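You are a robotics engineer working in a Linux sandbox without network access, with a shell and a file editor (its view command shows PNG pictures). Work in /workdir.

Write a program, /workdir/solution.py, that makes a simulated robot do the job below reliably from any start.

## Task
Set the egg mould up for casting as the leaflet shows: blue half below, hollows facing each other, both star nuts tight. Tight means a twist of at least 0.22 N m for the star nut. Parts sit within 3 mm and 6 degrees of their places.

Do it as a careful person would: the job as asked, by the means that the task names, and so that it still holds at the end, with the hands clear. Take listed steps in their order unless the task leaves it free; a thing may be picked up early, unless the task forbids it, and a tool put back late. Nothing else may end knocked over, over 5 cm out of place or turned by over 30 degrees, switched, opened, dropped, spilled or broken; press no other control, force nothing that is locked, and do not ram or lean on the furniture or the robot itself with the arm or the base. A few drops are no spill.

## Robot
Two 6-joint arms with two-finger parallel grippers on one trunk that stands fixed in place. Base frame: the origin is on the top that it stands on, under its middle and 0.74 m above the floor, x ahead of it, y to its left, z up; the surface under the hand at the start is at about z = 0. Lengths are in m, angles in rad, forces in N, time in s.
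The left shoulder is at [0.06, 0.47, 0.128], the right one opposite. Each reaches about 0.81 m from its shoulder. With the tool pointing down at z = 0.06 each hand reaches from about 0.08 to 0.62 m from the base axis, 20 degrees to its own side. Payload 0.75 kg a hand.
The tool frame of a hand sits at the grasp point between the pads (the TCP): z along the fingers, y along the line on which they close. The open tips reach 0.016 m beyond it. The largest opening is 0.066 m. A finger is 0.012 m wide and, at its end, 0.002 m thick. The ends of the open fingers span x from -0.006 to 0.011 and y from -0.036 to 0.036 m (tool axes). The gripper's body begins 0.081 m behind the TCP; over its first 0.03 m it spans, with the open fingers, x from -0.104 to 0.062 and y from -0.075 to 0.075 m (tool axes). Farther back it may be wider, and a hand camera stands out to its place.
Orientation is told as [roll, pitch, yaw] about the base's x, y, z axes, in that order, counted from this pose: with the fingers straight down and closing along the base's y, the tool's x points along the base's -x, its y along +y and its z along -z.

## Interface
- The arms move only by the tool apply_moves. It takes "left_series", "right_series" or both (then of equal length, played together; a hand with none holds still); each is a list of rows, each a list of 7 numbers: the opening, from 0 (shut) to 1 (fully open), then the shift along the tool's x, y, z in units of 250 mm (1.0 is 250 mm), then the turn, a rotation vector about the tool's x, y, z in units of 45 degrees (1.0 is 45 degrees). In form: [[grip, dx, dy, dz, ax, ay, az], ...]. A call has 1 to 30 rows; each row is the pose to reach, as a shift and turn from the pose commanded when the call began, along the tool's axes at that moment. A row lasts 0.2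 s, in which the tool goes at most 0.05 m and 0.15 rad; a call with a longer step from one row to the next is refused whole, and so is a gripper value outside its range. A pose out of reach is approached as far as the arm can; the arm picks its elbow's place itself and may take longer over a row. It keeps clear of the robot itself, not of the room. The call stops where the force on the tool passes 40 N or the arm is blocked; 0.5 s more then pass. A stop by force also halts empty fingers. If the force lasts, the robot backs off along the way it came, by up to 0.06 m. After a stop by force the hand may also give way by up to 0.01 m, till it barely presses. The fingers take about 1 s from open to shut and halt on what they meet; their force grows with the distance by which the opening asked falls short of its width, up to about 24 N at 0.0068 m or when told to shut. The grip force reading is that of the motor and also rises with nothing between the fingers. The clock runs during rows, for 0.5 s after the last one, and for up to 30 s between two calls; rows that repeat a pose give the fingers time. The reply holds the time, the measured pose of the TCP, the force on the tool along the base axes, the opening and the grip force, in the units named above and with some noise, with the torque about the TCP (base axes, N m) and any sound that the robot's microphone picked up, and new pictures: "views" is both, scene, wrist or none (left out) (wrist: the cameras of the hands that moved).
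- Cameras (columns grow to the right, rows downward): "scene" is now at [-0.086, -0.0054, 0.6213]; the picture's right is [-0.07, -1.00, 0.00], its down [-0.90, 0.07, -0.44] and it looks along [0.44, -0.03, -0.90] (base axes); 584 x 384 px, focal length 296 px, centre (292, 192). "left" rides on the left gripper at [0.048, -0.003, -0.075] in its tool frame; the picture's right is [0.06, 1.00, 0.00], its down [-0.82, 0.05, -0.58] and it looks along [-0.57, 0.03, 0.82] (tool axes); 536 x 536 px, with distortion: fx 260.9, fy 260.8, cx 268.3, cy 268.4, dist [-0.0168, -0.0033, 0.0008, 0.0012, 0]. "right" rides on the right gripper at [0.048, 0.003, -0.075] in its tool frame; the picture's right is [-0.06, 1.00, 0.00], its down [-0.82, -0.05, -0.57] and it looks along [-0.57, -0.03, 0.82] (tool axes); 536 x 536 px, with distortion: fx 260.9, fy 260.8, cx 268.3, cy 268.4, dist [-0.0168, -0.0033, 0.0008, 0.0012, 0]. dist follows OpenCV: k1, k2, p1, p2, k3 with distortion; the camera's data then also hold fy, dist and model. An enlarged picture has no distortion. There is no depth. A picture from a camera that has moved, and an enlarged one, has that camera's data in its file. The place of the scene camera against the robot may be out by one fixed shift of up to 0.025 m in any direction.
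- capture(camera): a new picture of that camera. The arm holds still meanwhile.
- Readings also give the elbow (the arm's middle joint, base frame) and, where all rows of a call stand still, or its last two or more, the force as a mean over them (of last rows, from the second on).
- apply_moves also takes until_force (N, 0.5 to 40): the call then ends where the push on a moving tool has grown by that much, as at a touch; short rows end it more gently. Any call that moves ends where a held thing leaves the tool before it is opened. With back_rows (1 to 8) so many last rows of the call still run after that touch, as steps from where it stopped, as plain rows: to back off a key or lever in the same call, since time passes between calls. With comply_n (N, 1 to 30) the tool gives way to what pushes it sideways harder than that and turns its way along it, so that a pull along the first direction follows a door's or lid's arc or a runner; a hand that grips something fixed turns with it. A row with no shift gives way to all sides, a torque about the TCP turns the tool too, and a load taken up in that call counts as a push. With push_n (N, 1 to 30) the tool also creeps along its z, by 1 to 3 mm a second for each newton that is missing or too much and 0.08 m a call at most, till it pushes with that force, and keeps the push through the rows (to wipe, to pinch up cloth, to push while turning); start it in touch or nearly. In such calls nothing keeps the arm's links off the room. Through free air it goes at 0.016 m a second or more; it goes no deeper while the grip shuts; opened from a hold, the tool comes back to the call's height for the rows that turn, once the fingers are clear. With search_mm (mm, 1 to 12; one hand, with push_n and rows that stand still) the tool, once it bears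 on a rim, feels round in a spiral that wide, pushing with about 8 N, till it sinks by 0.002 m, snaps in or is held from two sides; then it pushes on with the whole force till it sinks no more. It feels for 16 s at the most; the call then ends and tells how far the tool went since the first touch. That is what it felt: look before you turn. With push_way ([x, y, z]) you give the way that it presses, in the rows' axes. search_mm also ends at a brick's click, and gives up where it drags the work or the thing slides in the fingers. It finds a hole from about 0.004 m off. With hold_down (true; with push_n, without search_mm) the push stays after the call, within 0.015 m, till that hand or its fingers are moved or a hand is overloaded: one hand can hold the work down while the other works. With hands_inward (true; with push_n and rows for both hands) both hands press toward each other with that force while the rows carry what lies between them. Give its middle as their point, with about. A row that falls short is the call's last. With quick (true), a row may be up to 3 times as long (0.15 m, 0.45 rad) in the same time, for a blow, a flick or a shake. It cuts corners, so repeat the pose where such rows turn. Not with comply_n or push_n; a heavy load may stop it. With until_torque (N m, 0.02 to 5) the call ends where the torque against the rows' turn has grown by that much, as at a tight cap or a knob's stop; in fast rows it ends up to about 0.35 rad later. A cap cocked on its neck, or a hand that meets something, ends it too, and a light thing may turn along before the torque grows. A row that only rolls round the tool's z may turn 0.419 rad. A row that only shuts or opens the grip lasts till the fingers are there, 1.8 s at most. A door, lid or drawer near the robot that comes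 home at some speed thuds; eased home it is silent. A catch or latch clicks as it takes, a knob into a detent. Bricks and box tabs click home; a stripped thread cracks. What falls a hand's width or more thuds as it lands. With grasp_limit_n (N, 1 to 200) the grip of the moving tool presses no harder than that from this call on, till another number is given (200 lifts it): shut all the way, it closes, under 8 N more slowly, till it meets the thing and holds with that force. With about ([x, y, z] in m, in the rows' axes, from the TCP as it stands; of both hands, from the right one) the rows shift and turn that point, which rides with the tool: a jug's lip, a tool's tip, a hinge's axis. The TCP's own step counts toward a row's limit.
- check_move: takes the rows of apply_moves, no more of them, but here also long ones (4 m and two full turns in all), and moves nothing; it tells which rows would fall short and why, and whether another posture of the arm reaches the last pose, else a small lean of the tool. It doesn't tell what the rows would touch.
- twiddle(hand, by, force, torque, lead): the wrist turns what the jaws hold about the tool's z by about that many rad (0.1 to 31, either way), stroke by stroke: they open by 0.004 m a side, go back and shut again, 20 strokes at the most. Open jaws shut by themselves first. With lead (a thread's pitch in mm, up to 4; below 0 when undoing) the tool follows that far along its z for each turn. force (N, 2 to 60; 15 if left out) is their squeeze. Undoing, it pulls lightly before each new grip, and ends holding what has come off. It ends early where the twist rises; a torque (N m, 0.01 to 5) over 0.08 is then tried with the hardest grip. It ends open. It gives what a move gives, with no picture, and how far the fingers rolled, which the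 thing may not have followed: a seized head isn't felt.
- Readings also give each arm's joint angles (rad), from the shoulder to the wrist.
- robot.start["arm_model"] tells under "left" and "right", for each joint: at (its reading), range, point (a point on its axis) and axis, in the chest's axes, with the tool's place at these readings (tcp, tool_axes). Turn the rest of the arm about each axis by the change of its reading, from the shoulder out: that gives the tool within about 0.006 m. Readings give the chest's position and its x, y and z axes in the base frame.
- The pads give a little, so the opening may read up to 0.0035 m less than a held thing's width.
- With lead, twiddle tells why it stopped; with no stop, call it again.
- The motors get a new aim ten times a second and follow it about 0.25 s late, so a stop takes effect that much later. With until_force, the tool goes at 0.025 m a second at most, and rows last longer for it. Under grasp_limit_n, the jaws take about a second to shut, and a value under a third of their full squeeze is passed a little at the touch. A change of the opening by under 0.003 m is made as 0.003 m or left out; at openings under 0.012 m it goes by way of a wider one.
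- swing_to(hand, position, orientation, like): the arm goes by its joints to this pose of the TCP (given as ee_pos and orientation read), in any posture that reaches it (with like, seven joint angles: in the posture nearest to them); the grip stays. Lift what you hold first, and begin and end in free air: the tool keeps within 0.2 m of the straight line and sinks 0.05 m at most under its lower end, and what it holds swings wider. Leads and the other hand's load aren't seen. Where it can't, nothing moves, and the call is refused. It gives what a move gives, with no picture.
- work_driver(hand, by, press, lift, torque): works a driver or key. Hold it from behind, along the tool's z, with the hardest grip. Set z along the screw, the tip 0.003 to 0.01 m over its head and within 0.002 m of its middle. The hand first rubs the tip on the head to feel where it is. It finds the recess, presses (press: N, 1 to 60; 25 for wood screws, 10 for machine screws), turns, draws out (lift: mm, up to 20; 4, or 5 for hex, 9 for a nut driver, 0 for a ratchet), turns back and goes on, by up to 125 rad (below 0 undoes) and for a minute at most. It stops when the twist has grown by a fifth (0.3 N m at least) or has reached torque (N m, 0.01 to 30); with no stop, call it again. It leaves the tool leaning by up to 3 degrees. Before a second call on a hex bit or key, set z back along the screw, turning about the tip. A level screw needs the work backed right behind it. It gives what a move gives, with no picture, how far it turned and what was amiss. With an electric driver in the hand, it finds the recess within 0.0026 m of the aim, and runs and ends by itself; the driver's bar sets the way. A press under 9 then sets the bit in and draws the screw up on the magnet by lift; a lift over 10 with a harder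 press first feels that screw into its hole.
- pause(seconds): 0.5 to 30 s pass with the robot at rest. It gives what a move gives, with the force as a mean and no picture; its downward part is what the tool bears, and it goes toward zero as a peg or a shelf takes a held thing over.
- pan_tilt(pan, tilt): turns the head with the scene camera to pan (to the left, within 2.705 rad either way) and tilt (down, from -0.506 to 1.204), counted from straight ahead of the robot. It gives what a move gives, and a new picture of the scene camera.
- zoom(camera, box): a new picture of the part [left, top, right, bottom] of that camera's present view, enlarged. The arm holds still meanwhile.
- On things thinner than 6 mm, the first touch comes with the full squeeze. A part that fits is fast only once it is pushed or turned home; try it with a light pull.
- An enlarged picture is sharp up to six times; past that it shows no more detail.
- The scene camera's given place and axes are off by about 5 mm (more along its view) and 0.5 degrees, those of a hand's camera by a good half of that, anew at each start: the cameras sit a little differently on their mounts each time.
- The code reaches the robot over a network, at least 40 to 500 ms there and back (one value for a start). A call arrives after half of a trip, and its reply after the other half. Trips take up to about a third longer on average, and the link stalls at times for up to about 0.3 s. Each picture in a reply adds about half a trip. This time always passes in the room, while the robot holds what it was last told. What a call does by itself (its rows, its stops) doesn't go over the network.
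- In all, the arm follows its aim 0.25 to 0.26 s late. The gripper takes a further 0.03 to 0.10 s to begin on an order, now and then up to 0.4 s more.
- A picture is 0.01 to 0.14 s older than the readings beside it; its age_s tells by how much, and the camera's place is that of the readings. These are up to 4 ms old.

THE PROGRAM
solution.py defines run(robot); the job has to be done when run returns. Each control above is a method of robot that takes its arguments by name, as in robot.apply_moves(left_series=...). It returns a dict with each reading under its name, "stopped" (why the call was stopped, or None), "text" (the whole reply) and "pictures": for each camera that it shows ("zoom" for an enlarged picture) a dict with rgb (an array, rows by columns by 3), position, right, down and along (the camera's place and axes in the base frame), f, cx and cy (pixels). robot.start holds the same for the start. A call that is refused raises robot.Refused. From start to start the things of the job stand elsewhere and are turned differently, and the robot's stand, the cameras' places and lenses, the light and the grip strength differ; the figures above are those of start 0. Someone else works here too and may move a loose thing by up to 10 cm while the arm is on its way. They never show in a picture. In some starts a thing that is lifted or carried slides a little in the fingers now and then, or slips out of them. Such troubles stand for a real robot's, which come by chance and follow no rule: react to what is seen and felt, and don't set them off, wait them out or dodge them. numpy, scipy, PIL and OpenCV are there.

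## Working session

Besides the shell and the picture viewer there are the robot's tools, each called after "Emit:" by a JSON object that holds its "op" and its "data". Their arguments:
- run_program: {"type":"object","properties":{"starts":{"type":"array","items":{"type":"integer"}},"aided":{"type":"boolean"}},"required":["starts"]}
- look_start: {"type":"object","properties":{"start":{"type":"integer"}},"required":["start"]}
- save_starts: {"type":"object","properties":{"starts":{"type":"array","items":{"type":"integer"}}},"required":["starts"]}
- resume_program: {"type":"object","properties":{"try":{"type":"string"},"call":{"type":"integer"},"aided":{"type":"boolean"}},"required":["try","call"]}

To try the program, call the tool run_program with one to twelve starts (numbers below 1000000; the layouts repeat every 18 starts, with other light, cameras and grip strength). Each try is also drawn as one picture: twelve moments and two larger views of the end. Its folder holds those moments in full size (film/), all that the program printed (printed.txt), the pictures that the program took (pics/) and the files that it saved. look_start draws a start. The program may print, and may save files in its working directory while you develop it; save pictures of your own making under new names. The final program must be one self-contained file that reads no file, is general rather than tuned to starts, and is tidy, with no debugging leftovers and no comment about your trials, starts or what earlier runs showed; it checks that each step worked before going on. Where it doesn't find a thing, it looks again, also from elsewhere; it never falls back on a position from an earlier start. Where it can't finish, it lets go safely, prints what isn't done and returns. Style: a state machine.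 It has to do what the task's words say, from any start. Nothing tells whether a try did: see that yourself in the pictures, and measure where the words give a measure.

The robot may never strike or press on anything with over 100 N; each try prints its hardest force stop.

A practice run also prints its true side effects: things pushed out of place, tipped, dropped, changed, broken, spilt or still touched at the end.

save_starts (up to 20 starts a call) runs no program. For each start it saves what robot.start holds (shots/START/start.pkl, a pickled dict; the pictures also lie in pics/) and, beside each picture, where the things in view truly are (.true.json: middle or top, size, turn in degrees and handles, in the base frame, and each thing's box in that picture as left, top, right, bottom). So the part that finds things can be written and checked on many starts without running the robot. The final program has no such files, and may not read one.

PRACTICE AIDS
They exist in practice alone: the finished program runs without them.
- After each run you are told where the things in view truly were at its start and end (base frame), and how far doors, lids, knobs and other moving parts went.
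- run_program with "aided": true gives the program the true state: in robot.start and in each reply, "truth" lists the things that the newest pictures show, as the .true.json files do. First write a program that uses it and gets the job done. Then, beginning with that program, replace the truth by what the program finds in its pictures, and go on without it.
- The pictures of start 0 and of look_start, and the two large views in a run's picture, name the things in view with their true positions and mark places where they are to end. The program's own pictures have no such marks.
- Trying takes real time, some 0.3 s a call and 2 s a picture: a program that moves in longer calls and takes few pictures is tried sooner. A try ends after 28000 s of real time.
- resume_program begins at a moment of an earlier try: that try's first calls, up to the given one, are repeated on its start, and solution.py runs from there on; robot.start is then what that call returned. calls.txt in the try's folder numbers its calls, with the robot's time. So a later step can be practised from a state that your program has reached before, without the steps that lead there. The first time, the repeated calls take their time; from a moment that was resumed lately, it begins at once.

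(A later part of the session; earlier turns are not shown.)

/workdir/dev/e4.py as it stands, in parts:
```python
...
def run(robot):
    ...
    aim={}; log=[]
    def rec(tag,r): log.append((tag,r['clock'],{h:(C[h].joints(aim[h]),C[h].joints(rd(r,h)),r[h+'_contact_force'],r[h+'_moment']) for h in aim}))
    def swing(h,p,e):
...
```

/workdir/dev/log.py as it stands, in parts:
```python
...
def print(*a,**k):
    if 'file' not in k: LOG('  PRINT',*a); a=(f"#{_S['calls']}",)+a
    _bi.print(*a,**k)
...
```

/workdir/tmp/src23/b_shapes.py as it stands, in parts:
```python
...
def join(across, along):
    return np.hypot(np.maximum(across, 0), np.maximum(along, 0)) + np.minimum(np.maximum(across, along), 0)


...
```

Emit:
{"op": "run_program", "data": {"starts": [144,145,147,148,149,150,153,156,157,159,160,161]}}

```text
start 144: the program ran to its end; ended at 1392 s after 603 calls; force stops 0; side effects: none; picture: runs/023_start144/film.png
truly, at the start (base frame, m): lower mould half middle [0.22, 0.339, 0.011], turned -154.0 degrees; upper mould half middle [0.284, 0.201, 0.011], turned 14.0 degrees; clamp plate middle [0.43, -0.019, 0.005], turned -91.0 degrees; guide pin middle [0.281, -0.234, 0.03], turned -90.0 degrees; mould jacket middle [0.489, 0.295, 0.011], turned 0.0 degrees; spacer middle [0.171, -0.001, 0.005], turned -167.0 degrees; core pin middle [0.203, -0.063, 0.007], turned 72.0 degrees; pouring spout middle [0.183, -0.176, 0.025], turned -179.0 degrees; guide pin middle [0.335, -0.234, 0.03], turned -90.0 degrees; mould jacket middle [0.446, -0.356, 0.011], turned 90.0 degrees; spacer middle [0.091, -0.03, 0.005], turned 174.0 degrees; core pin middle [0.173, -0.281, 0.007], turned -112.0 degrees; pouring spout middle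 [0.371, -0.455, 0.025], turned 31.0 degrees; star nut middle [0.187, 0.117, 0.009], turned 19.0 degrees; star nut middle [0.091, -0.156, 0.009], turned -68.0 degrees; mould base middle [0.323, -0.012, 0.049], turned -90.0 degrees
truly, at the end (base frame, m): clamp plate middle [0.319, -0.01, 0.069], turned -89.0 degrees; mould jacket middle [0.32, -0.011, 0.052], turned -89.0 degrees; spacer middle [0.317, 0.107, 0.078], turned -152.0 degrees; core pin middle [0.318, 0.042, 0.067], turned 82.0 degrees; pouring spout middle [0.319, 0.014, 0.083], turned -134.0 degrees; mould jacket middle [0.319, -0.01, 0.031], turned 91.0 degrees; spacer middle [0.321, -0.128, 0.078], turned -171.0 degrees; core pin middle [0.32, -0.063, 0.067], turned 112.0 degrees; pouring spout middle [0.32, -0.034, 0.083], turned -148.0 degrees; star nut middle [0.316, 0.107, 0.091], turned -103.0 degrees; star nut middle [0.321, -0.129, 0.091], turned -73.0 degrees; short clock hand middle [0.273, 0.602, 0.005], turned -90.0 degrees; pin block middle [0.308, -0.302, 0.012], turned -90.0 degrees; long clock hand middle [0.371, 0.623, 0.005], turned -90.0 degrees; folded green t-shirt middle [0.203, -0.695, 0.031], turned -89.0 degrees; folded green t-shirt middle [0.213, -0.691, 0.01], turned -91.0 degrees
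#603 The mould is set up.

start 145: the program ran to its end; ended at 1595 s after 656 calls; force stops 0; side effects: none; picture: runs/023_start145/film.png
truly, at the start (base frame, m): lower mould half middle [0.109, 0.198, 0.011], turned -76.0 degrees; upper mould half middle [0.248, 0.302, 0.011], turned 80.0 degrees; clamp plate middle [0.42, -0.011, 0.005], turned -91.0 degrees; guide pin middle [0.292, -0.21, 0.03], turned -92.0 degrees; mould jacket middle [0.41, 0.342, 0.011], turned 117.0 degrees; spacer middle [0.194, -0.076, 0.005], turned -59.0 degrees; core pin middle [0.125, -0.076, 0.007], turned 168.0 degrees; pouring spout middle [0.191, -0.02, 0.025], turned 31.0 degrees; guide pin middle [0.346, -0.212, 0.03], turned -92.0 degrees; mould jacket middle [0.456, -0.268, 0.011], turned 71.0 degrees; spacer middle [0.465, 0.168, 0.005], turned -104.0 degrees; core pin middle [0.336, -0.42, 0.007], turned 55.0 degrees; pouring spout middle [0.181, -0.244, 0.025], turned -81.0 degrees; star nut middle [0.07, -0.085, 0.009], turned -56.0 degrees; star nut middle [0.174, -0.357, 0.009], turned 134.0 degrees; long clock hand middle [0.371, 0.623, 0.005], turned -90.0 degrees
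truly, at the end (base frame, m): clamp plate middle [0.316, -0.02, 0.069], turned -94.0 degrees; mould jacket middle [0.317, -0.021, 0.052], turned 86.0 degrees; spacer middle [0.308, -0.137, 0.078], turned -4.0 degrees; core pin middle [0.32, 0.032, 0.067], turned 54.0 degrees; pouring spout middle [0.318, 0.003, 0.083], turned -3.0 degrees; mould jacket middle [0.317, -0.02, 0.031], turned 86.0 degrees; spacer middle [0.325, 0.098, 0.078], turned -123.0 degrees; core pin middle [0.313, -0.074, 0.067], turned 34.0 degrees; pouring spout middle [0.315, -0.044, 0.083], turned 64.0 degrees; star nut middle [0.324, 0.098, 0.091], turned -163.0 degrees; star nut middle [0.308, -0.137, 0.091], turned 11.0 degrees; short clock hand middle [0.273, 0.602, 0.005], turned -90.0 degrees; long clock hand middle [0.371, 0.623, 0.005], turned -90.0 degrees; folded green t-shirt middle [0.203, -0.695, 0.031], turned -89.0 degrees; pin block middle [0.316, -0.279, 0.012], turned -92.0 degrees; folded green t-shirt middle [0.213, -0.691, 0.01], turned -91.0 degrees
#441 withdraw: the star nut is not where it was
#453 the star nut is not to be seen in its place
#656 The mould is set up.

start 147: the program ran to its end; ended at 1421 s after 691 calls; force stops 0; side effects: none; picture: runs/023_start147/film.png
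truly, at the start (base frame, m): lower mould half middle [0.304, 0.245, 0.011], turned -68.0 degrees; upper mould half middle [0.113, 0.194, 0.011], turned -3.0 degrees; clamp plate middle [0.432, 0.014, 0.005], turned -85.0 degrees; guide pin middle [0.281, -0.234, 0.03], turned -90.0 degrees; mould jacket middle [0.519, 0.351, 0.011], turned -126.0 degrees; spacer middle [0.084, -0.211, 0.005], turned 105.0 degrees; core pin middle [0.258, -0.442, 0.007], turned -134.0 degrees; pouring spout middle [0.24, -0.33, 0.025], turned -13.0 degrees; guide pin middle [0.335, -0.234, 0.03], turned -90.0 degrees; mould jacket middle [0.562, -0.286, 0.011], turned -179.0 degrees; spacer middle [0.194, -0.201, 0.005], turned -168.0 degrees; core pin middle [0.042, -0.278, 0.007], turned -57.0 degrees; pouring spout middle [0.503, -0.415, 0.025], turned -39.0 degrees; star nut middle [0.343, 0.418, 0.009], turned 138.0 degrees; star nut middle [0.138, -0.155, 0.009], turned -99.0 degrees; pin block middle [0.308, -0.302, 0.012], turned -90.0 degrees
truly, at the end (base frame, m): clamp plate middle [0.32, -0.011, 0.069], turned -90.0 degrees; mould jacket middle [0.321, -0.011, 0.052], turned -90.0 degrees; spacer middle [0.32, -0.129, 0.078], turned -179.0 degrees; core pin middle [0.32, -0.064, 0.067], turned 107.0 degrees; pouring spout middle [0.321, -0.035, 0.083], turned -88.0 degrees; mould jacket middle [0.321, -0.01, 0.031], turned -90.0 degrees; spacer middle [0.319, 0.106, 0.078], turned 87.0 degrees; core pin middle [0.32, 0.042, 0.067], turned 93.0 degrees; pouring spout middle [0.321, 0.013, 0.083], turned -83.0 degrees; star nut middle [0.319, 0.106, 0.091], turned 86.0 degrees; star nut middle [0.32, -0.13, 0.091], turned -45.0 degrees; short clock hand middle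 [0.273, 0.602, 0.005], turned -90.0 degrees; pin block middle [0.308, -0.302, 0.012], turned -90.0 degrees; long clock hand middle [0.371, 0.623, 0.005], turned -90.0 degrees; folded green t-shirt middle [0.203, -0.695, 0.031], turned -89.0 degrees; hen hour tile middle [0.263, 0.693, 0.007], turned -83.0 degrees
#691 The mould is set up.

start 148: the program ran to its end; ended at 7331 s after 1587 calls; force stops 0; side effects: none; picture: runs/023_start148/film.png
truly, at the start (base frame, m): lower mould half middle [0.514, 0.337, 0.011], turned 101.0 degrees; upper mould half middle [0.324, 0.356, 0.011], turned -100.0 degrees; clamp plate middle [0.453, -0.104, 0.005], turned 74.0 degrees; guide pin middle [0.281, -0.234, 0.03], turned -90.0 degrees; mould jacket middle [0.426, 0.338, 0.011], turned -93.0 degrees; spacer middle [0.142, -0.023, 0.005], turned -104.0 degrees; core pin middle [0.31, -0.185, 0.007], turned 86.0 degrees; pouring spout middle [0.299, -0.458, 0.025], turned -123.0 degrees; guide pin middle [0.335, -0.234, 0.03], turned -90.0 degrees; mould jacket middle [0.539, -0.398, 0.011], turned -111.0 degrees; spacer middle [0.212, -0.107, 0.005], turned -169.0 degrees; core pin middle [0.219, -0.221, 0.007], turned 11.0 degrees; pouring spout middle [0.143, -0.331, 0.025], turned 92.0 degrees; star nut middle [0.128, 0.226, 0.009], turned 50.0 degrees; star nut middle [0.158, -0.155, 0.009], turned 67.0 degrees; mould base middle [0.323, -0.012, 0.049], turned -90.0 degrees
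truly, at the end (base frame, m): upper mould half middle [0.323, -0.011, 0.053], turned 89.0 degrees; clamp plate middle [0.322, -0.012, 0.073], turned 89.0 degrees; mould jacket middle [0.323, -0.012, 0.052], turned -91.0 degrees; core pin middle [0.31, -0.185, 0.007], turned 86.0 degrees; pouring spout middle [0.299, -0.458, 0.025], turned -123.0 degrees; mould jacket middle [0.323, -0.011, 0.031], turned -91.0 degrees; spacer middle [0.321, -0.131, 0.077], turned 20.0 degrees; core pin middle [0.219, -0.221, 0.007], turned 11.0 degrees; pouring spout middle [0.143, -0.331, 0.025], turned 92.0 degrees; star nut middle [0.324, 0.106, 0.101], turned -10.0 degrees; star nut middle [0.321, -0.13, 0.09], turned -24.0 degrees; short clock hand middle [0.273, 0.602, 0.005], turned -90.0 degrees; pin block middle [0.307, -0.303, 0.012], turned -90.0 degrees; long clock hand middle [0.371, 0.623, 0.005], turned -90.0 degrees; folded green t-shirt middle [0.203, -0.695, 0.031], turned -89.0 degrees; folded green t-shirt middle [0.213, -0.691, 0.01], turned -91.0 degrees
#345 carry_over: the left arm was stopped: stopped in row 4 (left hand): the held thing left the tool; the commanded pose is now the measured one
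#593 descend: the star nut is not where it was
#656 withdraw: the star nut is not where it was
#668 the star nut is not to be seen in its place
#727 withdraw: the star nut is not where it was
#739 the star nut is not to be seen in its place
#795 withdraw: the star nut is not where it was
#807 the star nut is not to be seen in its place
#1020 withdraw: the star nut is not where it was
#1032 the star nut is not to be seen in its place
#1587 Not done: a star nut is not tight.
#1587 Not done: a star nut is not tight.
#1587 Not done: a core pin is not in its place.
#1587 Not done: a core pin is not in its place.
#1587 Not done: a spout is not in its place.
#1587 Not done: a spout is not in its place.

start 149: the program ran to its end; ended at 1448 s after 727 calls; force stops 0; side effects: none; picture: runs/023_start149/film.png
truly, at the start (base frame, m): lower mould half middle [0.155, 0.317, 0.011], turned -5.0 degrees; upper mould half middle [0.298, 0.266, 0.011], turned -94.0 degrees; clamp plate middle [0.473, -0.015, 0.005], turned -86.0 degrees; guide pin middle [0.289, -0.23, 0.03], turned -81.0 degrees; mould jacket middle [0.483, 0.28, 0.011], turned -18.0 degrees; spacer middle [0.088, 0.155, 0.005], turned 115.0 degrees; core pin middle [0.14, -0.058, 0.007], turned -21.0 degrees; pouring spout middle [0.222, -0.182, 0.025], turned -31.0 degrees; guide pin middle [0.343, -0.222, 0.03], turned -81.0 degrees; mould jacket middle [0.465, -0.293, 0.011], turned -102.0 degrees; spacer middle [0.095, -0.156, 0.005], turned 69.0 degrees; core pin middle [0.223, -0.415, 0.007], turned -56.0 degrees; pouring spout middle [0.223, -0.071, 0.025], turned -115.0 degrees; star nut middle [0.172, 0.245, 0.009], turned -105.0 degrees; star nut middle [0.205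, 0.093, 0.009], turned 50.0 degrees; mould base middle [0.323, -0.012, 0.049], turned -90.0 degrees
truly, at the end (base frame, m): clamp plate middle [0.323, -0.013, 0.069], turned -91.0 degrees; mould jacket middle [0.324, -0.015, 0.052], turned -91.0 degrees; spacer middle [0.324, 0.104, 0.078], turned 22.0 degrees; core pin middle [0.322, -0.067, 0.067], turned 51.0 degrees; pouring spout middle [0.323, -0.038, 0.083], turned 88.0 degrees; mould jacket middle [0.323, -0.015, 0.031], turned -91.0 degrees; spacer middle [0.321, -0.131, 0.078], turned -23.0 degrees; core pin middle [0.323, 0.039, 0.067], turned 77.0 degrees; pouring spout middle [0.323, 0.01, 0.083], turned -102.0 degrees; star nut middle [0.324, 0.104, 0.091], turned 110.0 degrees; star nut middle [0.321, -0.132, 0.091], turned 162.0 degrees; short clock hand middle [0.273, 0.602, 0.005], turned -90.0 degrees; long clock hand middle [0.371, 0.623, 0.005], turned -90.0 degrees; folded green t-shirt middle [0.203, -0.695, 0.031], turned -89.0 degrees; pin block middle [0.326, -0.293, 0.012], turned -81.0 degrees; folded green t-shirt middle [0.213, -0.691, 0.01], turned -91.0 degrees
#727 The mould is set up.

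start 150: the program ran to its end; ended at 1517 s after 761 calls; force stops 0; side effects: none; picture: runs/023_start150/film.png
truly, at the start (base frame, m): lower mould half middle [0.101, 0.213, 0.011], turned 18.0 degrees; upper mould half middle [0.257, 0.271, 0.011], turned -80.0 degrees; clamp plate middle [0.383, 0.0, 0.005], turned -87.0 degrees; guide pin middle [0.231, -0.234, 0.03], turned -90.0 degrees; mould jacket middle [0.382, 0.286, 0.011], turned 104.0 degrees; spacer middle [0.147, -0.196, 0.005], turned -126.0 degrees; core pin middle [0.435, -0.232, 0.007], turned 142.0 degrees; pouring spout middle [0.099, -0.336, 0.025], turned 120.0 degrees; guide pin middle [0.285, -0.234, 0.03], turned -90.0 degrees; mould jacket middle [0.462, -0.373, 0.011], turned 46.0 degrees; spacer middle [0.015, -0.107, 0.005], turned -54.0 degrees; core pin middle [0.378, -0.17, 0.007], turned -111.0 degrees; pouring spout middle [0.316, -0.483, 0.025], turned 175.0 degrees; star nut middle [0.087, -0.004, 0.009], turned 66.0 degrees; star nut middle [0.178, 0.101, 0.009], turned -107.0 degrees; pin block middle [0.258, -0.302, 0.012], turned -90.0 degrees
truly, at the end (base frame, m): clamp plate middle [0.27, -0.01, 0.069], turned -90.0 degrees; mould jacket middle [0.269, -0.011, 0.052], turned -90.0 degrees; spacer middle [0.269, -0.128, 0.078], turned -126.0 degrees; core pin middle [0.269, -0.063, 0.067], turned 39.0 degrees; pouring spout middle [0.27, 0.014, 0.083], turned -31.0 degrees; mould jacket middle [0.269, -0.01, 0.031], turned 90.0 degrees; spacer middle [0.27, 0.108, 0.078], turned -158.0 degrees; core pin middle [0.27, 0.043, 0.067], turned 87.0 degrees; pouring spout middle [0.27, -0.033, 0.083], turned -171.0 degrees; star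 nut middle [0.268, -0.129, 0.091], turned -88.0 degrees; star nut middle [0.269, 0.107, 0.091], turned -3.0 degrees; short clock hand middle [0.223, 0.602, 0.005], turned -90.0 degrees; long clock hand middle [0.321, 0.623, 0.005], turned -90.0 degrees; pin block middle [0.257, -0.303, 0.012], turned -90.0 degrees; folded green t-shirt middle [0.153, -0.695, 0.031], turned -89.0 degrees; flower tile middle [0.278, 0.693, 0.007], turned -78.0 degrees
#761 The mould is set up.

start 153: the program ran to its end; ended at 1600 s after 751 calls; force stops 0; side effects: none; picture: runs/023_start153/film.png
truly, at the start (base frame, m): lower mould half middle [0.115, 0.113, 0.011], turned -100.0 degrees; upper mould half middle [0.306, 0.202, 0.011], turned -12.0 degrees; clamp plate middle [0.377, -0.012, 0.005], turned -90.0 degrees; guide pin middle [0.256, -0.257, 0.03], turned -89.0 degrees; mould jacket middle [0.455, 0.357, 0.011], turned 35.0 degrees; spacer middle [0.168, -0.014, 0.005], turned -144.0 degrees; core pin middle [0.229, -0.352, 0.021], turned 86.0 degrees; pouring spout middle [0.148, -0.349, 0.025], turned 38.0 degrees; guide pin middle [0.31, -0.256, 0.03], turned -89.0 degrees; mould jacket middle [0.449, -0.34, 0.011], turned -89.0 degrees; spacer middle [0.328, -0.192, 0.005], turned -106.0 degrees; core pin middle [0.126, -0.098, 0.007], turned 34.0 degrees; pouring spout middle [0.177, -0.189, 0.025], turned 0.0 degrees; star nut middle [0.129, 0.286, 0.009], turned -109.0 degrees; star nut middle [0.083, -0.209, 0.009], turned 10.0 degrees; pin block middle [0.284, -0.325, 0.012], turned -89.0 degrees
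truly, at the end (base frame, m): upper mould half middle [0.269, -0.012, 0.053], turned -92.0 degrees; clamp plate middle [0.269, -0.012, 0.069], turned -91.0 degrees; mould jacket middle [0.268, -0.013, 0.052], turned -92.0 degrees; core pin middle [0.27, 0.041, 0.067], turned -174.0 degrees; pouring spout middle [0.27, 0.012, 0.083], turned -54.0 degrees; mould jacket middle [0.269, -0.012, 0.031], turned -92.0 degrees; spacer middle [0.266, -0.131, 0.078], turned -19.0 degrees; core pin middle [0.267, -0.065, 0.067], turned -6.0 degrees; pouring spout middle [0.268, -0.036, 0.083], turned -151.0 degrees; star nut middle [0.272, 0.105, 0.091], turned 3.0 degrees; star nut middle [0.265, -0.131, 0.091], turned 180.0 degrees; short clock hand middle [0.223, 0.602, 0.005], turned -90.0 degrees; pin block middle [0.283, -0.325, 0.012], turned -89.0 degrees; long clock hand middle [0.321, 0.623, 0.005], turned -90.0 degrees; folded green t-shirt middle [0.153, -0.695, 0.031], turned -89.0 degrees; flower tile middle [0.278, 0.693, 0.007], turned -78.0 degrees
#202 back_off: the pink half does not go in
#751 The mould is set up.

start 156: the program ran to its end; ended at 1803 s after 708 calls; force stops 0; side effects: none; picture: runs/023_start156/film.png
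truly, at the start (base frame, m): lower mould half middle [0.091, 0.14, 0.011], turned -96.0 degrees; upper mould half middle [0.307, 0.224, 0.011], turned -101.0 degrees; clamp plate middle [0.444, -0.19, 0.005], turned -88.0 degrees; guide pin middle [0.287, -0.337, 0.03], turned -91.0 degrees; mould jacket middle [0.462, 0.258, 0.011], turned -173.0 degrees; spacer middle [0.114, -0.083, 0.005], turned 41.0 degrees; core pin middle [0.071, -0.344, 0.007], turned -99.0 degrees; pouring spout middle [0.188, -0.22, 0.025], turned 175.0 degrees; guide pin middle [0.341, -0.338, 0.03], turned -91.0 degrees; mould jacket middle [0.499, -0.487, 0.011], turned -126.0 degrees; spacer middle [0.172, -0.031, 0.005], turned -53.0 degrees; core pin middle [0.211, -0.317, 0.007], turned -39.0 degrees; pouring spout middle [0.478, -0.257, 0.025], turned 87.0 degrees; star nut middle [0.56, 0.135, 0.009], turned 31.0 degrees; star nut middle [0.191, 0.046, 0.009], turned 88.0 degrees; long clock hand middle [0.371, 0.523, 0.005], turned -90.0 degrees
truly, at the end (base frame, m): upper mould half middle [0.322, -0.112, 0.053], turned 90.0 degrees; clamp plate middle [0.321, -0.111, 0.069], turned -91.0 degrees; mould jacket middle [0.322, -0.112, 0.052], turned 90.0 degrees; spacer middle [0.32, -0.229, 0.078], turned 35.0 degrees; core pin middle [0.321, -0.164, 0.067], turned 34.0 degrees; pouring spout middle [0.321, -0.088, 0.083], turned -64.0 degrees; mould jacket middle [0.322, -0.112, 0.031], turned -90.0 degrees; spacer middle [0.321, 0.006, 0.079], turned 48.0 degrees; core pin middle [0.322, -0.058, 0.067], turned 90.0 degrees; pouring spout middle [0.321, -0.135, 0.083], turned -64.0 degrees; star nut middle [0.32, -0.229, 0.091], turned 93.0 degrees; star nut middle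 [0.322, 0.007, 0.092], turned -143.0 degrees; short clock hand middle [0.273, 0.502, 0.005], turned -90.0 degrees; pin block middle [0.313, -0.406, 0.012], turned -91.0 degrees; hen hour tile middle [0.263, 0.593, 0.007], turned -83.0 degrees; long clock hand middle [0.371, 0.523, 0.005], turned -90.0 degrees
#450 withdraw: the star nut is not where it was
#462 the star nut is not to be seen in its place
#708 The mould is set up.

start 157: the program ran to its end; ended at 1265 s after 638 calls; force stops 0; side effects: none; picture: runs/023_start157/film.png
truly, at the start (base frame, m): lower mould half middle [0.086, 0.178, 0.011], turned -157.0 degrees; upper mould half middle [0.293, 0.297, 0.011], turned -97.0 degrees; clamp plate middle [0.385, 0.008, 0.005], turned -93.0 degrees; guide pin middle [0.217, -0.209, 0.03], turned -88.0 degrees; mould jacket middle [0.387, 0.339, 0.011], turned -93.0 degrees; spacer middle [0.143, -0.139, 0.005], turned -162.0 degrees; core pin middle [0.028, -0.105, 0.007], turned 106.0 degrees; pouring spout middle [0.418, -0.446, 0.025], turned -176.0 degrees; guide pin middle [0.271, -0.206, 0.03], turned -88.0 degrees; mould jacket middle [0.447, -0.314, 0.011], turned -137.0 degrees; spacer middle [0.139, 0.018, 0.005], turned -157.0 degrees; core pin middle [0.439, -0.018, 0.007], turned 7.0 degrees; pouring spout middle [0.402, -0.175, 0.025], turned -164.0 degrees; star nut middle [0.177, 0.331, 0.009], turned -49.0 degrees; star nut middle [0.176, -0.051, 0.009], turned -162.0 degrees; mould base middle [0.273, -0.012, 0.049], turned -90.0 degrees
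truly, at the end (base frame, m): clamp plate middle [0.275, -0.015, 0.069], turned -91.0 degrees; mould jacket middle [0.275, -0.017, 0.052], turned -91.0 degrees; spacer middle [0.272, -0.134, 0.078], turned -88.0 degrees; core pin middle [0.274, -0.069, 0.067], turned 62.0 degrees; pouring spout middle [0.275, -0.04, 0.083], turned -178.0 degrees; mould jacket middle [0.275, -0.017, 0.031], turned -91.0 degrees; spacer middle [0.276, 0.102, 0.078], turned -160.0 degrees; core pin middle [0.275, 0.037, 0.067], turned 97.0 degrees; pouring spout middle [0.275, 0.008, 0.083], turned 89.0 degrees; star nut middle [0.276, 0.102, 0.091], turned 105.0 degrees; star nut middle [0.271, -0.134, 0.091], turned 110.0 degrees; short clock hand middle [0.223, 0.602, 0.005], turned -90.0 degrees; long clock hand middle [0.321, 0.623, 0.005], turned -90.0 degrees; pin block middle [0.247, -0.276, 0.012], turned -87.0 degrees; folded green t-shirt middle [0.153, -0.695, 0.031], turned -89.0 degrees; flower tile middle [0.278, 0.693, 0.007], turned -78.0 degrees
#448 withdraw: the star nut is not where it was
#460 the star nut is not to be seen in its place
#638 The mould is set up.

start 159: the program ran to its end; ended at 1268 s after 628 calls; force stops 0; side effects: none; picture: runs/023_start159/film.png
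truly, at the start (base frame, m): lower mould half middle [0.12, 0.209, 0.011], turned 78.0 degrees; upper mould half middle [0.36, 0.151, 0.011], turned -120.0 degrees; clamp plate middle [0.466, -0.089, 0.005], turned 92.0 degrees; guide pin middle [0.274, -0.328, 0.03], turned -88.0 degrees; mould jacket middle [0.5, 0.239, 0.011], turned -73.0 degrees; spacer middle [0.164, -0.018, 0.005], turned -139.0 degrees; core pin middle [0.465, -0.358, 0.007], turned 150.0 degrees; pouring spout middle [0.181, -0.187, 0.025], turned 87.0 degrees; guide pin middle [0.328, -0.327, 0.03], turned -88.0 degrees; mould jacket middle [0.477, -0.505, 0.011], turned 55.0 degrees; spacer middle [0.189, -0.303, 0.005], turned 120.0 degrees; core pin middle [0.405, -0.179, 0.007], turned 41.0 degrees; pouring spout middle [0.204, -0.45, 0.025], turned 95.0 degrees; star nut middle [0.092, -0.085, 0.009], turned 154.0 degrees; star nut middle [0.055, -0.328, 0.009], turned 161.0 degrees; mould base middle [0.323, -0.112, 0.049], turned -90.0 degrees
truly, at the end (base frame, m): upper mould half middle [0.321, -0.114, 0.053], turned -90.0 degrees; clamp plate middle [0.321, -0.114, 0.069], turned 90.0 degrees; mould jacket middle [0.321, -0.115, 0.052], turned -90.0 degrees; spacer middle [0.32, 0.004, 0.08], turned -55.0 degrees; core pin middle [0.322, -0.061, 0.068], turned 60.0 degrees; pouring spout middle [0.321, -0.09, 0.084], turned -19.0 degrees; mould jacket middle [0.32, -0.114, 0.031], turned 89.0 degrees; spacer middle [0.319, -0.232, 0.078], turned 161.0 degrees; core pin middle [0.32, -0.167, 0.067], turned 58.0 degrees; pouring spout middle [0.32, -0.139, 0.083], turned -130.0 degrees; star nut middle [0.321, 0.004, 0.093], turned -126.0 degrees; star nut middle [0.319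, -0.232, 0.091], turned -132.0 degrees; short clock hand middle [0.273, 0.502, 0.005], turned -90.0 degrees; pin block middle [0.302, -0.396, 0.012], turned -88.0 degrees; hen hour tile middle [0.263, 0.593, 0.007], turned -83.0 degrees; long clock hand middle [0.371, 0.523, 0.005], turned -90.0 degrees
#628 The mould is set up.

start 160: the program ran to its end; ended at 1601 s after 668 calls; force stops 0; side effects: none; picture: runs/023_start160/film.png
truly, at the start (base frame, m): lower mould half middle [0.114, 0.105, 0.011], turned 176.0 degrees; upper mould half middle [0.38, 0.205, 0.011], turned -78.0 degrees; clamp plate middle [0.441, -0.092, 0.005], turned 99.0 degrees; guide pin middle [0.281, -0.334, 0.03], turned -90.0 degrees; mould jacket middle [0.476, 0.238, 0.011], turned -93.0 degrees; spacer middle [0.238, 0.192, 0.005], turned 167.0 degrees; core pin middle [0.114, -0.357, 0.007], turned 70.0 degrees; pouring spout middle [0.435, -0.34, 0.025], turned 35.0 degrees; guide pin middle [0.335, -0.334, 0.03], turned -90.0 degrees; mould jacket middle [0.525, -0.43, 0.011], turned -2.0 degrees; spacer middle [0.139, -0.004, 0.005], turned -163.0 degrees; core pin middle [0.384, -0.481, 0.007], turned 25.0 degrees; pouring spout middle [0.226, -0.543, 0.025], turned 139.0 degrees; star nut middle [0.066, -0.125, 0.009], turned -95.0 degrees; star nut middle [0.191, -0.301, 0.009], turned 1.0 degrees; pin block middle [0.308, -0.402, 0.012], turned -90.0 degrees
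truly, at the end (base frame, m): clamp plate middle [0.322, -0.111, 0.069], turned -90.0 degrees; mould jacket middle [0.323, -0.112, 0.052], turned -90.0 degrees; spacer middle [0.322, 0.005, 0.079], turned 100.0 degrees; core pin middle [0.322, -0.058, 0.068], turned 118.0 degrees; pouring spout middle [0.322, -0.135, 0.083], turned 6.0 degrees; mould jacket middle [0.323, -0.111, 0.031], turned 90.0 degrees; spacer middle [0.321, -0.23, 0.078], turned 171.0 degrees; core pin middle [0.321, -0.165, 0.067], turned 25.0 degrees; pouring spout middle [0.322, -0.087, 0.083], turned 168.0 degrees; star nut middle [0.32, -0.23, 0.091], turned -152.0 degrees; star nut middle [0.322, 0.006, 0.092], turned -95.0 degrees; short clock hand middle [0.273, 0.502, 0.005], turned -90.0 degrees; pin block middle [0.307, -0.402, 0.012], turned -90.0 degrees; long clock hand middle [0.371, 0.523, 0.005], turned -90.0 degrees; hen hour tile middle [0.263, 0.593, 0.007], turned -83.0 degrees; flower tile middle [0.328, 0.593, 0.007], turned -78.0 degrees
#579 approach: the spout is not where it was
#627 approach: the spout is not where it was
#668 The mould is set up.

start 161: the program ran to its end; ended at 1578 s after 628 calls; force stops 0; side effects: none; picture: runs/023_start161/film.png
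truly, at the start (base frame, m): lower mould half middle [0.212, 0.276, 0.011], turned -25.0 degrees; upper mould half middle [0.363, 0.376, 0.011], turned 85.0 degrees; clamp plate middle [0.432, 0.068, 0.005], turned -86.0 degrees; guide pin middle [0.281, -0.234, 0.03], turned -90.0 degrees; mould jacket middle [0.522, 0.344, 0.011], turned 26.0 degrees; spacer middle [0.166, -0.208, 0.005], turned 3.0 degrees; core pin middle [0.45, -0.101, 0.007], turned 65.0 degrees; pouring spout middle [0.346, -0.477, 0.025], turned 122.0 degrees; guide pin middle [0.335, -0.234, 0.03], turned -90.0 degrees; mould jacket middle [0.479, -0.39, 0.011], turned -41.0 degrees; spacer middle [0.206, -0.304, 0.005], turned 101.0 degrees; core pin middle [0.415, -0.196, 0.007], turned 23.0 degrees; pouring spout middle [0.179, -0.136, 0.025], turned 36.0 degrees; star nut middle [0.207, -0.05, 0.009], turned -55.0 degrees; star nut middle [0.131, 0.103, 0.009], turned 166.0 degrees; mould base middle [0.323, -0.012, 0.049], turned -90.0 degrees
truly, at the end (base frame, m): clamp plate middle [0.316, -0.012, 0.069], turned -90.0 degrees; mould jacket middle [0.317, -0.012, 0.052], turned -90.0 degrees; spacer middle [0.315, 0.106, 0.078], turned -66.0 degrees; core pin middle [0.316, -0.065, 0.067], turned 98.0 degrees; pouring spout middle [0.317, -0.036, 0.083], turned 77.0 degrees; mould jacket middle [0.317, -0.011, 0.031], turned 90.0 degrees; spacer middle [0.317, -0.13, 0.078], turned 87.0 degrees; core pin middle [0.316, 0.041, 0.067], turned -173.0 degrees; pouring spout middle [0.316, 0.012, 0.083], turned 68.0 degrees; star nut middle [0.316, -0.131, 0.091], turned -149.0 degrees; star nut middle [0.315, 0.105, 0.091], turned -120.0 degrees; short clock hand middle [0.273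, 0.602, 0.005], turned -90.0 degrees; pin block middle [0.307, -0.303, 0.012], turned -90.0 degrees; long clock hand middle [0.371, 0.623, 0.005], turned -90.0 degrees; folded green t-shirt middle [0.203, -0.695, 0.031], turned -89.0 degrees; folded green t-shirt middle [0.213, -0.691, 0.01], turned -91.0 degrees
#628 The mould is set up.
```

```bash
cd /workdir; tail -qn1 runs/023*/log.txt | tr '\n' ';'; cat > dev/nut.py <<'E'
import sys,re,glob,ast
for d in sorted(glob.glob(f'/workdir/runs/{int(sys.argv[1]):03d}_start'+(sys.argv[2] if len(sys.argv)>2 else '*'))):
    out=[];h='';y=''
    for l in open(d+'/log.txt'):
        if l.startswith('approach'): y=l.split('[')[-1].strip(']\n').split()[1]; y='+' if float(y)>-60 else '-'
        if l.startswith('start_nut'): y='s'
        if 'height' in l and l.strip().startswith('height'): h=l.split()[1]
        if l.startswith('    twiddle'):
            a,b=l.split('} {'); a=ast.literal_eval(a[12:]+'}'); b=ast.literal_eval('{'+b)
            st=b.get('stopped','')
            out.append(f"{a['hand'][0].upper()}{y} h{h} {b['fingers rolled']/6.283:.2f}/{a['by']/6.283:.1f}"+(' T' if 'torque' in st else ' ?'+st[:40] if st else '')+(f" m{b['_moment'][2]}" if st else ''))
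        if 'PRINT' in l and 'nut' in l: out.append('!'+l[8:30])
    print(d[-3:],' | '.join(out[:40]))
E
python3 dev/nut.py 23
```

```text
end 603 1391.3 real 1969;end 656 1593.8 real 2057;end 691 1420.4 real 1953;end 1587 7331.2 real 9313;end 727 1447.2 real 2007;end 761 1517.2 real 2081;end 751 1599.2 real 2150;end 708 1802.2 real 2307;end 638 1264.5 real 1816;end 628 1268.2 real 1869;end 668 1599.7 real 2014;end 628 1576.2 real 2090;144 Rs h8.1 2.00/2.0 | Ls h8.0 2.00/2.0 | R- h5.3 2.33/2.4 | L+ h5.1 2.40/2.4 | R- h2.4 1.46/1.5 | L+ h1.6 0.84/0.8 | R- h0.2 0.65/0.8 T m-0.05 | L+ h0.1 0.80/0.8 | L+ h1.1 0.19/0.8 T m-0.02 | R- h-0.2 0.06/0.8 T m0.02 | L+ h0.7 0.02/0.8 T m0.02
145 Rs h7.6 2.00/2.0 | Ls h8.6 2.00/2.0 | R- h5.1 2.12/2.4 | L+ h6.1 2.40/2.4 | R- h1.9 1.07/1.1 | L+ h1.9 1.04/1.0 | R- h0.8 0.80/0.8 | L+ h0.5 0.66/0.8 T m0.04 | R- h-0.1 0.36/0.8 ?the grip shut on nothing m-0.04 | !withdraw: the star nut | !the star nut is not to | R- h-0.2 0.00/0.8 T m-0.01 | L+ h-0.1 0.03/0.8 T m0.0 | R- h0.1 0.00/0.8 T m0.01
147 Ls h8.6 2.00/2.0 | Rs h16.0 1.86/2.0 | L+ h5.8 2.40/2.4 | R- h5.7 2.40/2.4 | L+ h1.8 0.96/1.0 | R- h2.4 1.45/1.4 | L+ h1.1 0.80/0.8 | R- h0.9 0.80/0.8 | L+ h-0.5 0.00/0.8 T m0.02 | R- h0.2 0.02/0.8 T m-0.01 | L+ h0.0 0.00/0.8 T m-0.02 | R- h0.5 0.00/0.8 T m-0.02
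148 Ls h7.7 0.31/2.0 ?the grip shut on nothing m0.01 | Rs h8.0 2.00/2.0 | L+ h-2.1 0.80/0.8 | R- h4.4 1.39/2.4 | L+ h-2.9 0.80/0.8 | R- h2.9 1.82/1.8 | L+ h-3.4 0.80/0.8 | R- h1.5 0.80/0.8 | L+ h-3.2 0.80/0.8 | R- h-0.2 0.80/0.8 | L+ h1.0 0.80/0.8 | R- h-1.2 0.59/0.8 T m-0.03 | L+ h2.8 1.77/1.8 | L+ h4.6 2.40/2.4 | L+ h7.4 2.40/2.4 | !descend: the star nut  | L+ h5.9 2.40/2.4 | L+ h7.0 2.40/2.4 | L+ h6.6 2.40/2.4 | L+ h3.3 2.13/2.1 | !withdraw: the star nut | !the star nut is not to | L+ h5.0 2.40/2.4 | L+ h6.1 2.40/2.4 | L+ h5.4 2.22/2.4 | L+ h4.0 2.40/2.4 | !withdraw: the star nut | !the star nut is not to | L+ h6.5 2.40/2.4 | L+ h7.0 2.40/2.4 | L+ h7.6 2.40/2.4 | L+ h6.1 2.40/2.4 | !withdraw: the star nut | !the star nut is not to | L+ h5.6 2.40/2.4 | L+ h4.0 2.40/2.4 | L+ h4.8 2.40/2.4 | L+ h6.6 2.40/2.4 | L+ h5.3 2.40/2.4 | L+ h6.1 2.40/2.4
149 Ls h9.2 2.00/2.0 | Rs h7.7 2.00/2.0 | L+ h5.6 2.40/2.4 | R- h4.9 2.40/2.4 | L+ h1.7 0.88/0.9 | R- h1.7 0.87/0.9 | L+ h0.4 0.80/0.8 | R- h0.8 0.80/0.8 | L+ h-0.4 0.23/0.8 T m0.02 | R- h-0.0 0.40/0.8 T m0.01 | L+ h-0.3 0.02/0.8 T m-0.02 | R- h-0.1 0.03/0.8 T m-0.02
150 Ls h7.8 2.00/2.0 | Rs h9.3 2.00/2.0 | L+ h5.8 2.40/2.4 | R- h5.5 2.40/2.4 | L+ h2.1 1.23/1.2 | R- h2.2 1.32/1.3 | L+ h0.8 0.80/0.8 | R- h0.7 0.55/0.8 T m0.03 | L+ h0.0 0.00/0.8 T m0.02 | R- h0.3 0.02/0.8 T m-0.02 | L+ h0.4 0.00/0.8 T m-0.01
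153 Ls h8.2 2.00/2.0 | Rs h8.1 2.00/2.0 | L+ h5.9 2.40/2.4 | R- h5.2 2.40/2.4 | L+ h2.5 1.54/1.5 | R- h2.2 1.25/1.3 | L+ h0.7 0.53/0.8 T m0.0 | R- h0.5 0.56/0.8 T m-0.01 | L+ h0.4 0.02/0.8 T m-0.01 | R- h0.8 0.00/0.8 T m-0.02
156 Ls h7.9 0.33/2.0 | Rs h7.9 2.00/2.0 | L+ h7.5 1.23/2.4 | R- h5.4 2.40/2.4 | L+ h6.1 1.15/2.4 | R- h2.2 1.32/1.3 | L+ h5.0 1.72/2.4 | !withdraw: the star nut | !the star nut is not to | R- h0.6 0.80/0.8 | L+ h2.2 1.14/1.2 | R- h-0.2 0.02/0.8 T m-0.03 | L+ h0.2 0.02/0.8 T m0.01 | R- h0.4 0.02/0.8 T m0.03 | L+ h0.5 0.11/0.8 T m0.01
157 Ls h9.0 2.00/2.0 | Rs h8.5 2.00/2.0 | L+ h5.2 2.40/2.4 | R- h5.5 2.40/2.4 | L+ h2.0 1.11/1.1 | R- h2.1 1.19/1.2 | L+ h1.0 0.68/0.8 T m-0.06 | R- h0.4 0.75/0.8 ?the grip shut on nothing m0.02 | !withdraw: the star nut | !the star nut is not to | R- h-0.1 0.02/0.8 T m-0.01 | L+ h-0.3 0.08/0.8 T m0.03 | R- h0.0 0.03/0.8 T m0.0
159 Ls h7.3 2.00/2.0 | Rs h8.1 2.00/2.0 | L+ h4.5 1.53/2.4 T m-0.01 | R- h5.5 2.40/2.4 | R- h2.0 1.12/1.1 | R- h0.7 0.80/0.8 | R- h-0.2 0.40/0.8 T m0.01 | L+ h2.4 1.28/1.5 T m0.01 | R- h-0.7 0.07/0.8 T m0.04
160 Rs h7.8 2.00/2.0 | Rs h8.1 0.88/2.0 | R- h4.9 2.40/2.4 | L+ h7.3 1.45/2.4 | R- h2.2 1.31/1.3 | L+ h5.3 1.53/2.4 | R- h0.5 0.80/0.8 | L+ h2.9 1.57/1.8 T m0.0 | R- h-0.7 0.02/0.8 T m0.0 | L+ h0.9 0.13/0.8 T m-0.01 | R- h-0.3 0.02/0.8 T m-0.03
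161 Ls h8.8 0.49/2.0 | Rs h9.0 2.00/2.0 | L+ h7.1 2.40/2.4 | R- h5.4 2.40/2.4 | L+ h4.7 2.40/2.4 | R- h2.3 1.39/1.4 | L+ h3.2 0.99/2.1 T m-0.04 | R- h1.2 0.60/0.8 T m0.02 | L+ h-0.4 0.03/0.8 T m0.01 | R- h0.8 0.08/0.8 T m-0.01
```

```bash
cd /workdir && for s in 156 159 160 161 148; do echo == $s; grep "^    twiddle" runs/023_start$s/log.txt | head -11 | python3 -c "
import sys,ast
for l in sys.stdin:
    a,b=l.split('} {'); a=ast.literal_eval(a[12:]+'}'); b=ast.literal_eval('{'+b)
    print(a['hand'][0],round(a['by'],1),{k:(v[:90] if isinstance(v,str) else v) for k,v in b.items()})
" | sed "s/_contact_force/F/; s/_moment/M/; s/'//g"; done; grep -n twiddle runs/023_start156/calls.txt | head -4 | cut -c1-300
```

```text
== 156
l 12.6 {F: [2.0, -3.8, 0.6], M: [0.03, 0.09, -0.02], _opening: 0.0655, fingers rolled: 2.059, strokes: 4}
r 12.6 {F: [-0.5, -0.4, -0.8], M: [-0.01, 0.03, -0.02], _opening: 0.0493, fingers rolled: 12.566, strokes: 5}
l 15.1 {F: [0.6, -2.6, 0.7], M: [0.01, 0.04, -0.01], _opening: 0.066, fingers rolled: 7.697, strokes: 5}
r 15.1 {F: [2.3, 2.8, 1.4], M: [-0.05, 0.08, 0.02], _opening: 0.0496, fingers rolled: 15.08, strokes: 6}
l 15.1 {F: [-1.9, 3.7, -0.4], M: [-0.09, -0.04, -0.01], _opening: 0.0658, fingers rolled: 7.243, strokes: 6}
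r 8.3 {F: [-1.6, -1.2, -0.2], M: [0.03, -0.07, -0.05], _opening: 0.0498, fingers rolled: 8.29, strokes: 5}
l 15.1 {F: [-0.2, -0.8, 0.0], M: [0.1, 0.05, 0.04], _opening: 0.0657, fingers rolled: 10.821, strokes: 4}
r 5.0 {F: [-0.1, -0.1, -0.1], M: [-0.03, 0.11, -0.01], _opening: 0.0493, fingers rolled: 5.027, strokes: 4}
l 7.8 {F: [1.7, -3.0, 0.1], M: [0.1, 0.04, 0.0], _opening: 0.066, fingers rolled: 7.156, strokes: 5}
r 5.0 {stopped: the twist at the wrist rose to the torque asked for, F: [1.1, 1.7, 0.7], M: [-0.05, 0.09, -0.03], _opening: 0.0516, fingers rolled: 0.14, strokes: 2}
l 5.0 {stopped: the twist at the wrist rose to the torque asked for, F: [-1.2, 1.7, -1.3], M: [-0.08, -0.04, 0.01], _opening: 0.0524, fingers rolled: 0.122, strokes: 2}
== 159
l 12.6 {F: [2.3, -1.9, -0.4], M: [0.03, 0.07, 0.0], _opening: 0.049, fingers rolled: 12.566, strokes: 8}
r 12.6 {F: [0.2, -0.2, 1.2], M: [-0.06, 0.01, 0.0], _opening: 0.0493, fingers rolled: 12.566, strokes: 6}
l 15.1 {stopped: the twist at the wrist rose to the torque asked for, F: [0.5, 0.4, -0.8], M: [-0.03, 0.01, -0.01], _opening: 0.0655, fingers rolled: 9.617, strokes: 6}
r 15.1 {F: [-2.5, -2.0, -1.6], M: [0.02, -0.02, 0.03], _opening: 0.0493, fingers rolled: 15.08, strokes: 6}
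r 7.1 {F: [0.7, 0.7, 0.5], M: [-0.01, -0.03, 0.0], _opening: 0.0493, fingers rolled: 7.051, strokes: 4}
r 5.0 {F: [-0.1, -0.6, -0.4], M: [0.08, -0.06, 0.01], _opening: 0.0518, fingers rolled: 5.027, strokes: 3}
r 5.0 {stopped: the twist at the wrist rose to the torque asked for, F: [-0.7, -1.4, -0.5], M: [0.08, -0.07, 0.01], _opening: 0.0493, fingers rolled: 2.496, strokes: 3}
l 9.3 {stopped: the twist at the wrist rose to the torque asked for, F: [-2.0, 1.7, 0.1], M: [-0.09, -0.03, 0.01], _opening: 0.0522, fingers rolled: 8.063, strokes: 7}
r 5.0 {stopped: the twist at the wrist rose to the torque asked for, F: [1.1, 0.2, 0.1], M: [-0.13, 0.07, 0.04], _opening: 0.0514, fingers rolled: 0.419, strokes: 2}
== 160
r 12.6 {F: [-1.8, -0.5, -0.8], M: [0.09, -0.1, 0.02], _opening: 0.0484, fingers rolled: 12.566, strokes: 5}
r 12.6 {F: [-1.3, -2.6, -1.1], M: [0.09, -0.01, 0.04], _opening: 0.066, fingers rolled: 5.515, strokes: 4}
r 15.1 {F: [-1.0, -0.7, -0.2], M: [0.13, -0.1, 0.0], _opening: 0.0494, fingers rolled: 15.08, strokes: 6}
l 15.1 {F: [-2.3, 3.8, -1.5], M: [-0.1, -0.05, -0.03], _opening: 0.066, fingers rolled: 9.111, strokes: 8}
r 8.2 {F: [0.3, 0.8, -1.5], M: [0.03, -0.09, 0.02], _opening: 0.0497, fingers rolled: 8.238, strokes: 4}
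l 15.1 {F: [1.9, -2.2, 0.3], M: [0.04, 0.06, -0.01], _opening: 0.066, fingers rolled: 9.617, strokes: 5}
r 5.0 {F: [1.0, 0.7, -1.2], M: [0.09, -0.06, 0.02], _opening: 0.0494, fingers rolled: 5.027, strokes: 3}
l 11.4 {stopped: the twist at the wrist rose to the torque asked for, F: [1.5, -2.6, 0.5], M: [0.09, 0.02, 0.0], _opening: 0.066, fingers rolled: 9.844, strokes: 5}
r 5.0 {stopped: the twist at the wrist rose to the torque asked for, F: [-0.2, -0.7, -0.2], M: [-0.03, 0.03, 0.0], _opening: 0.0515, fingers rolled: 0.122, strokes: 2}
l 5.0 {stopped: the twist at the wrist rose to the torque asked for, F: [0.8, -2.7, 1.0], M: [0.12, 0.01, -0.01], _opening: 0.0494, fingers rolled: 0.838, strokes: 2}
r 5.0 {stopped: the twist at the wrist rose to the torque asked for, F: [0.7, 0.8, 0.7], M: [-0.08, 0.04, -0.03], _opening: 0.0525, fingers rolled: 0.122, strokes: 2}
== 161
l 12.6 {F: [0.2, -0.2, 0.9], M: [0.1, 0.03, 0.06], _opening: 0.066, fingers rolled: 3.072, strokes: 3}
r 12.6 {F: [-0.2, -0.4, -1.3], M: [-0.1, 0.04, 0.05], _opening: 0.0495, fingers rolled: 12.566, strokes: 5}
l 15.1 {F: [-0.8, 0.5, 0.8], M: [0.02, 0.0, 0.04], _opening: 0.066, fingers rolled: 15.08, strokes: 6}
r 15.1 {F: [0.0, 0.4, -0.2], M: [-0.09, 0.15, -0.03], _opening: 0.0524, fingers rolled: 15.08, strokes: 6}
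l 15.1 {F: [-2.0, 2.0, -1.8], M: [-0.12, -0.09, -0.02], _opening: 0.0522, fingers rolled: 15.08, strokes: 6}
r 8.8 {F: [-0.3, -0.7, -0.7], M: [0.03, -0.1, -0.01], _opening: 0.0495, fingers rolled: 8.762, strokes: 4}
l 12.9 {stopped: the twist at the wrist rose to the torque asked for, F: [-0.2, 1.3, 0.3], M: [0.02, -0.03, -0.04], _opening: 0.052, fingers rolled: 6.213, strokes: 5}
r 5.0 {stopped: the twist at the wrist rose to the torque asked for, F: [0.0, 0.8, -0.7], M: [0.04, -0.07, 0.02], _opening: 0.0658, fingers rolled: 3.77, strokes: 4}
l 5.0 {stopped: the twist at the wrist rose to the torque asked for, F: [-1.3, 1.1, 0.1], M: [0.04, 0.08, 0.01], _opening: 0.0492, fingers rolled: 0.192, strokes: 2}
r 5.0 {stopped: the twist at the wrist rose to the torque asked for, F: [0.5, 1.5, 0.3], M: [-0.07, 0.07, -0.01], _opening: 0.0497, fingers rolled: 0.524, strokes: 2}
== 148
l 12.6 {stopped: the grip shut on nothing, F: [0.6, 1.6, -0.3], M: [-0.1, -0.01, 0.01], _opening: 0.0, fingers rolled: 1.92, strokes: 2}
r 12.6 {F: [0.2, 0.0, -0.6], M: [-0.04, -0.01, 0.03], _opening: 0.0493, fingers rolled: 12.566, strokes: 5}
l 5.0 {F: [-0.9, 1.3, -1.6], M: [-0.06, -0.08, 0.01], _opening: 0.0497, fingers rolled: 5.027, strokes: 4}
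r 15.1 {F: [0.5, -0.6, -0.6], M: [-0.05, 0.07, -0.02], _opening: 0.0661, fingers rolled: 8.727, strokes: 5}
l 5.0 {F: [-1.4, 0.5, -0.2], M: [-0.11, -0.07, -0.03], _opening: 0.0517, fingers rolled: 5.027, strokes: 3}
r 11.4 {F: [-0.6, 0.7, 0.4], M: [0.01, -0.03, -0.02], _opening: 0.0495, fingers rolled: 11.414, strokes: 5}
l 5.0 {F: [-0.2, 0.3, -0.1], M: [0.01, 0.06, -0.03], _opening: 0.05, fingers rolled: 5.027, strokes: 3}
r 5.0 {F: [2.7, 3.4, 0.0], M: [-0.07, 0.0, 0.02], _opening: 0.0661, fingers rolled: 5.027, strokes: 3}
l 5.0 {F: [-0.8, 0.2, 0.1], M: [-0.04, -0.09, -0.03], _opening: 0.0518, fingers rolled: 5.027, strokes: 3}
r 5.0 {F: [1.2, 1.0, -0.8], M: [0.05, -0.05, -0.01], _opening: 0.052, fingers rolled: 5.027, strokes: 3}
l 5.0 {F: [1.1, 0.1, -0.8], M: [-0.1, -0.03, 0.05], _opening: 0.0518, fingers rolled: 5.027, strokes: 3}
337:337 642.6 s twiddle
383:383 776.9 s twiddle
394:394 862.6 s twiddle
409:409 954.9 s twiddle
```

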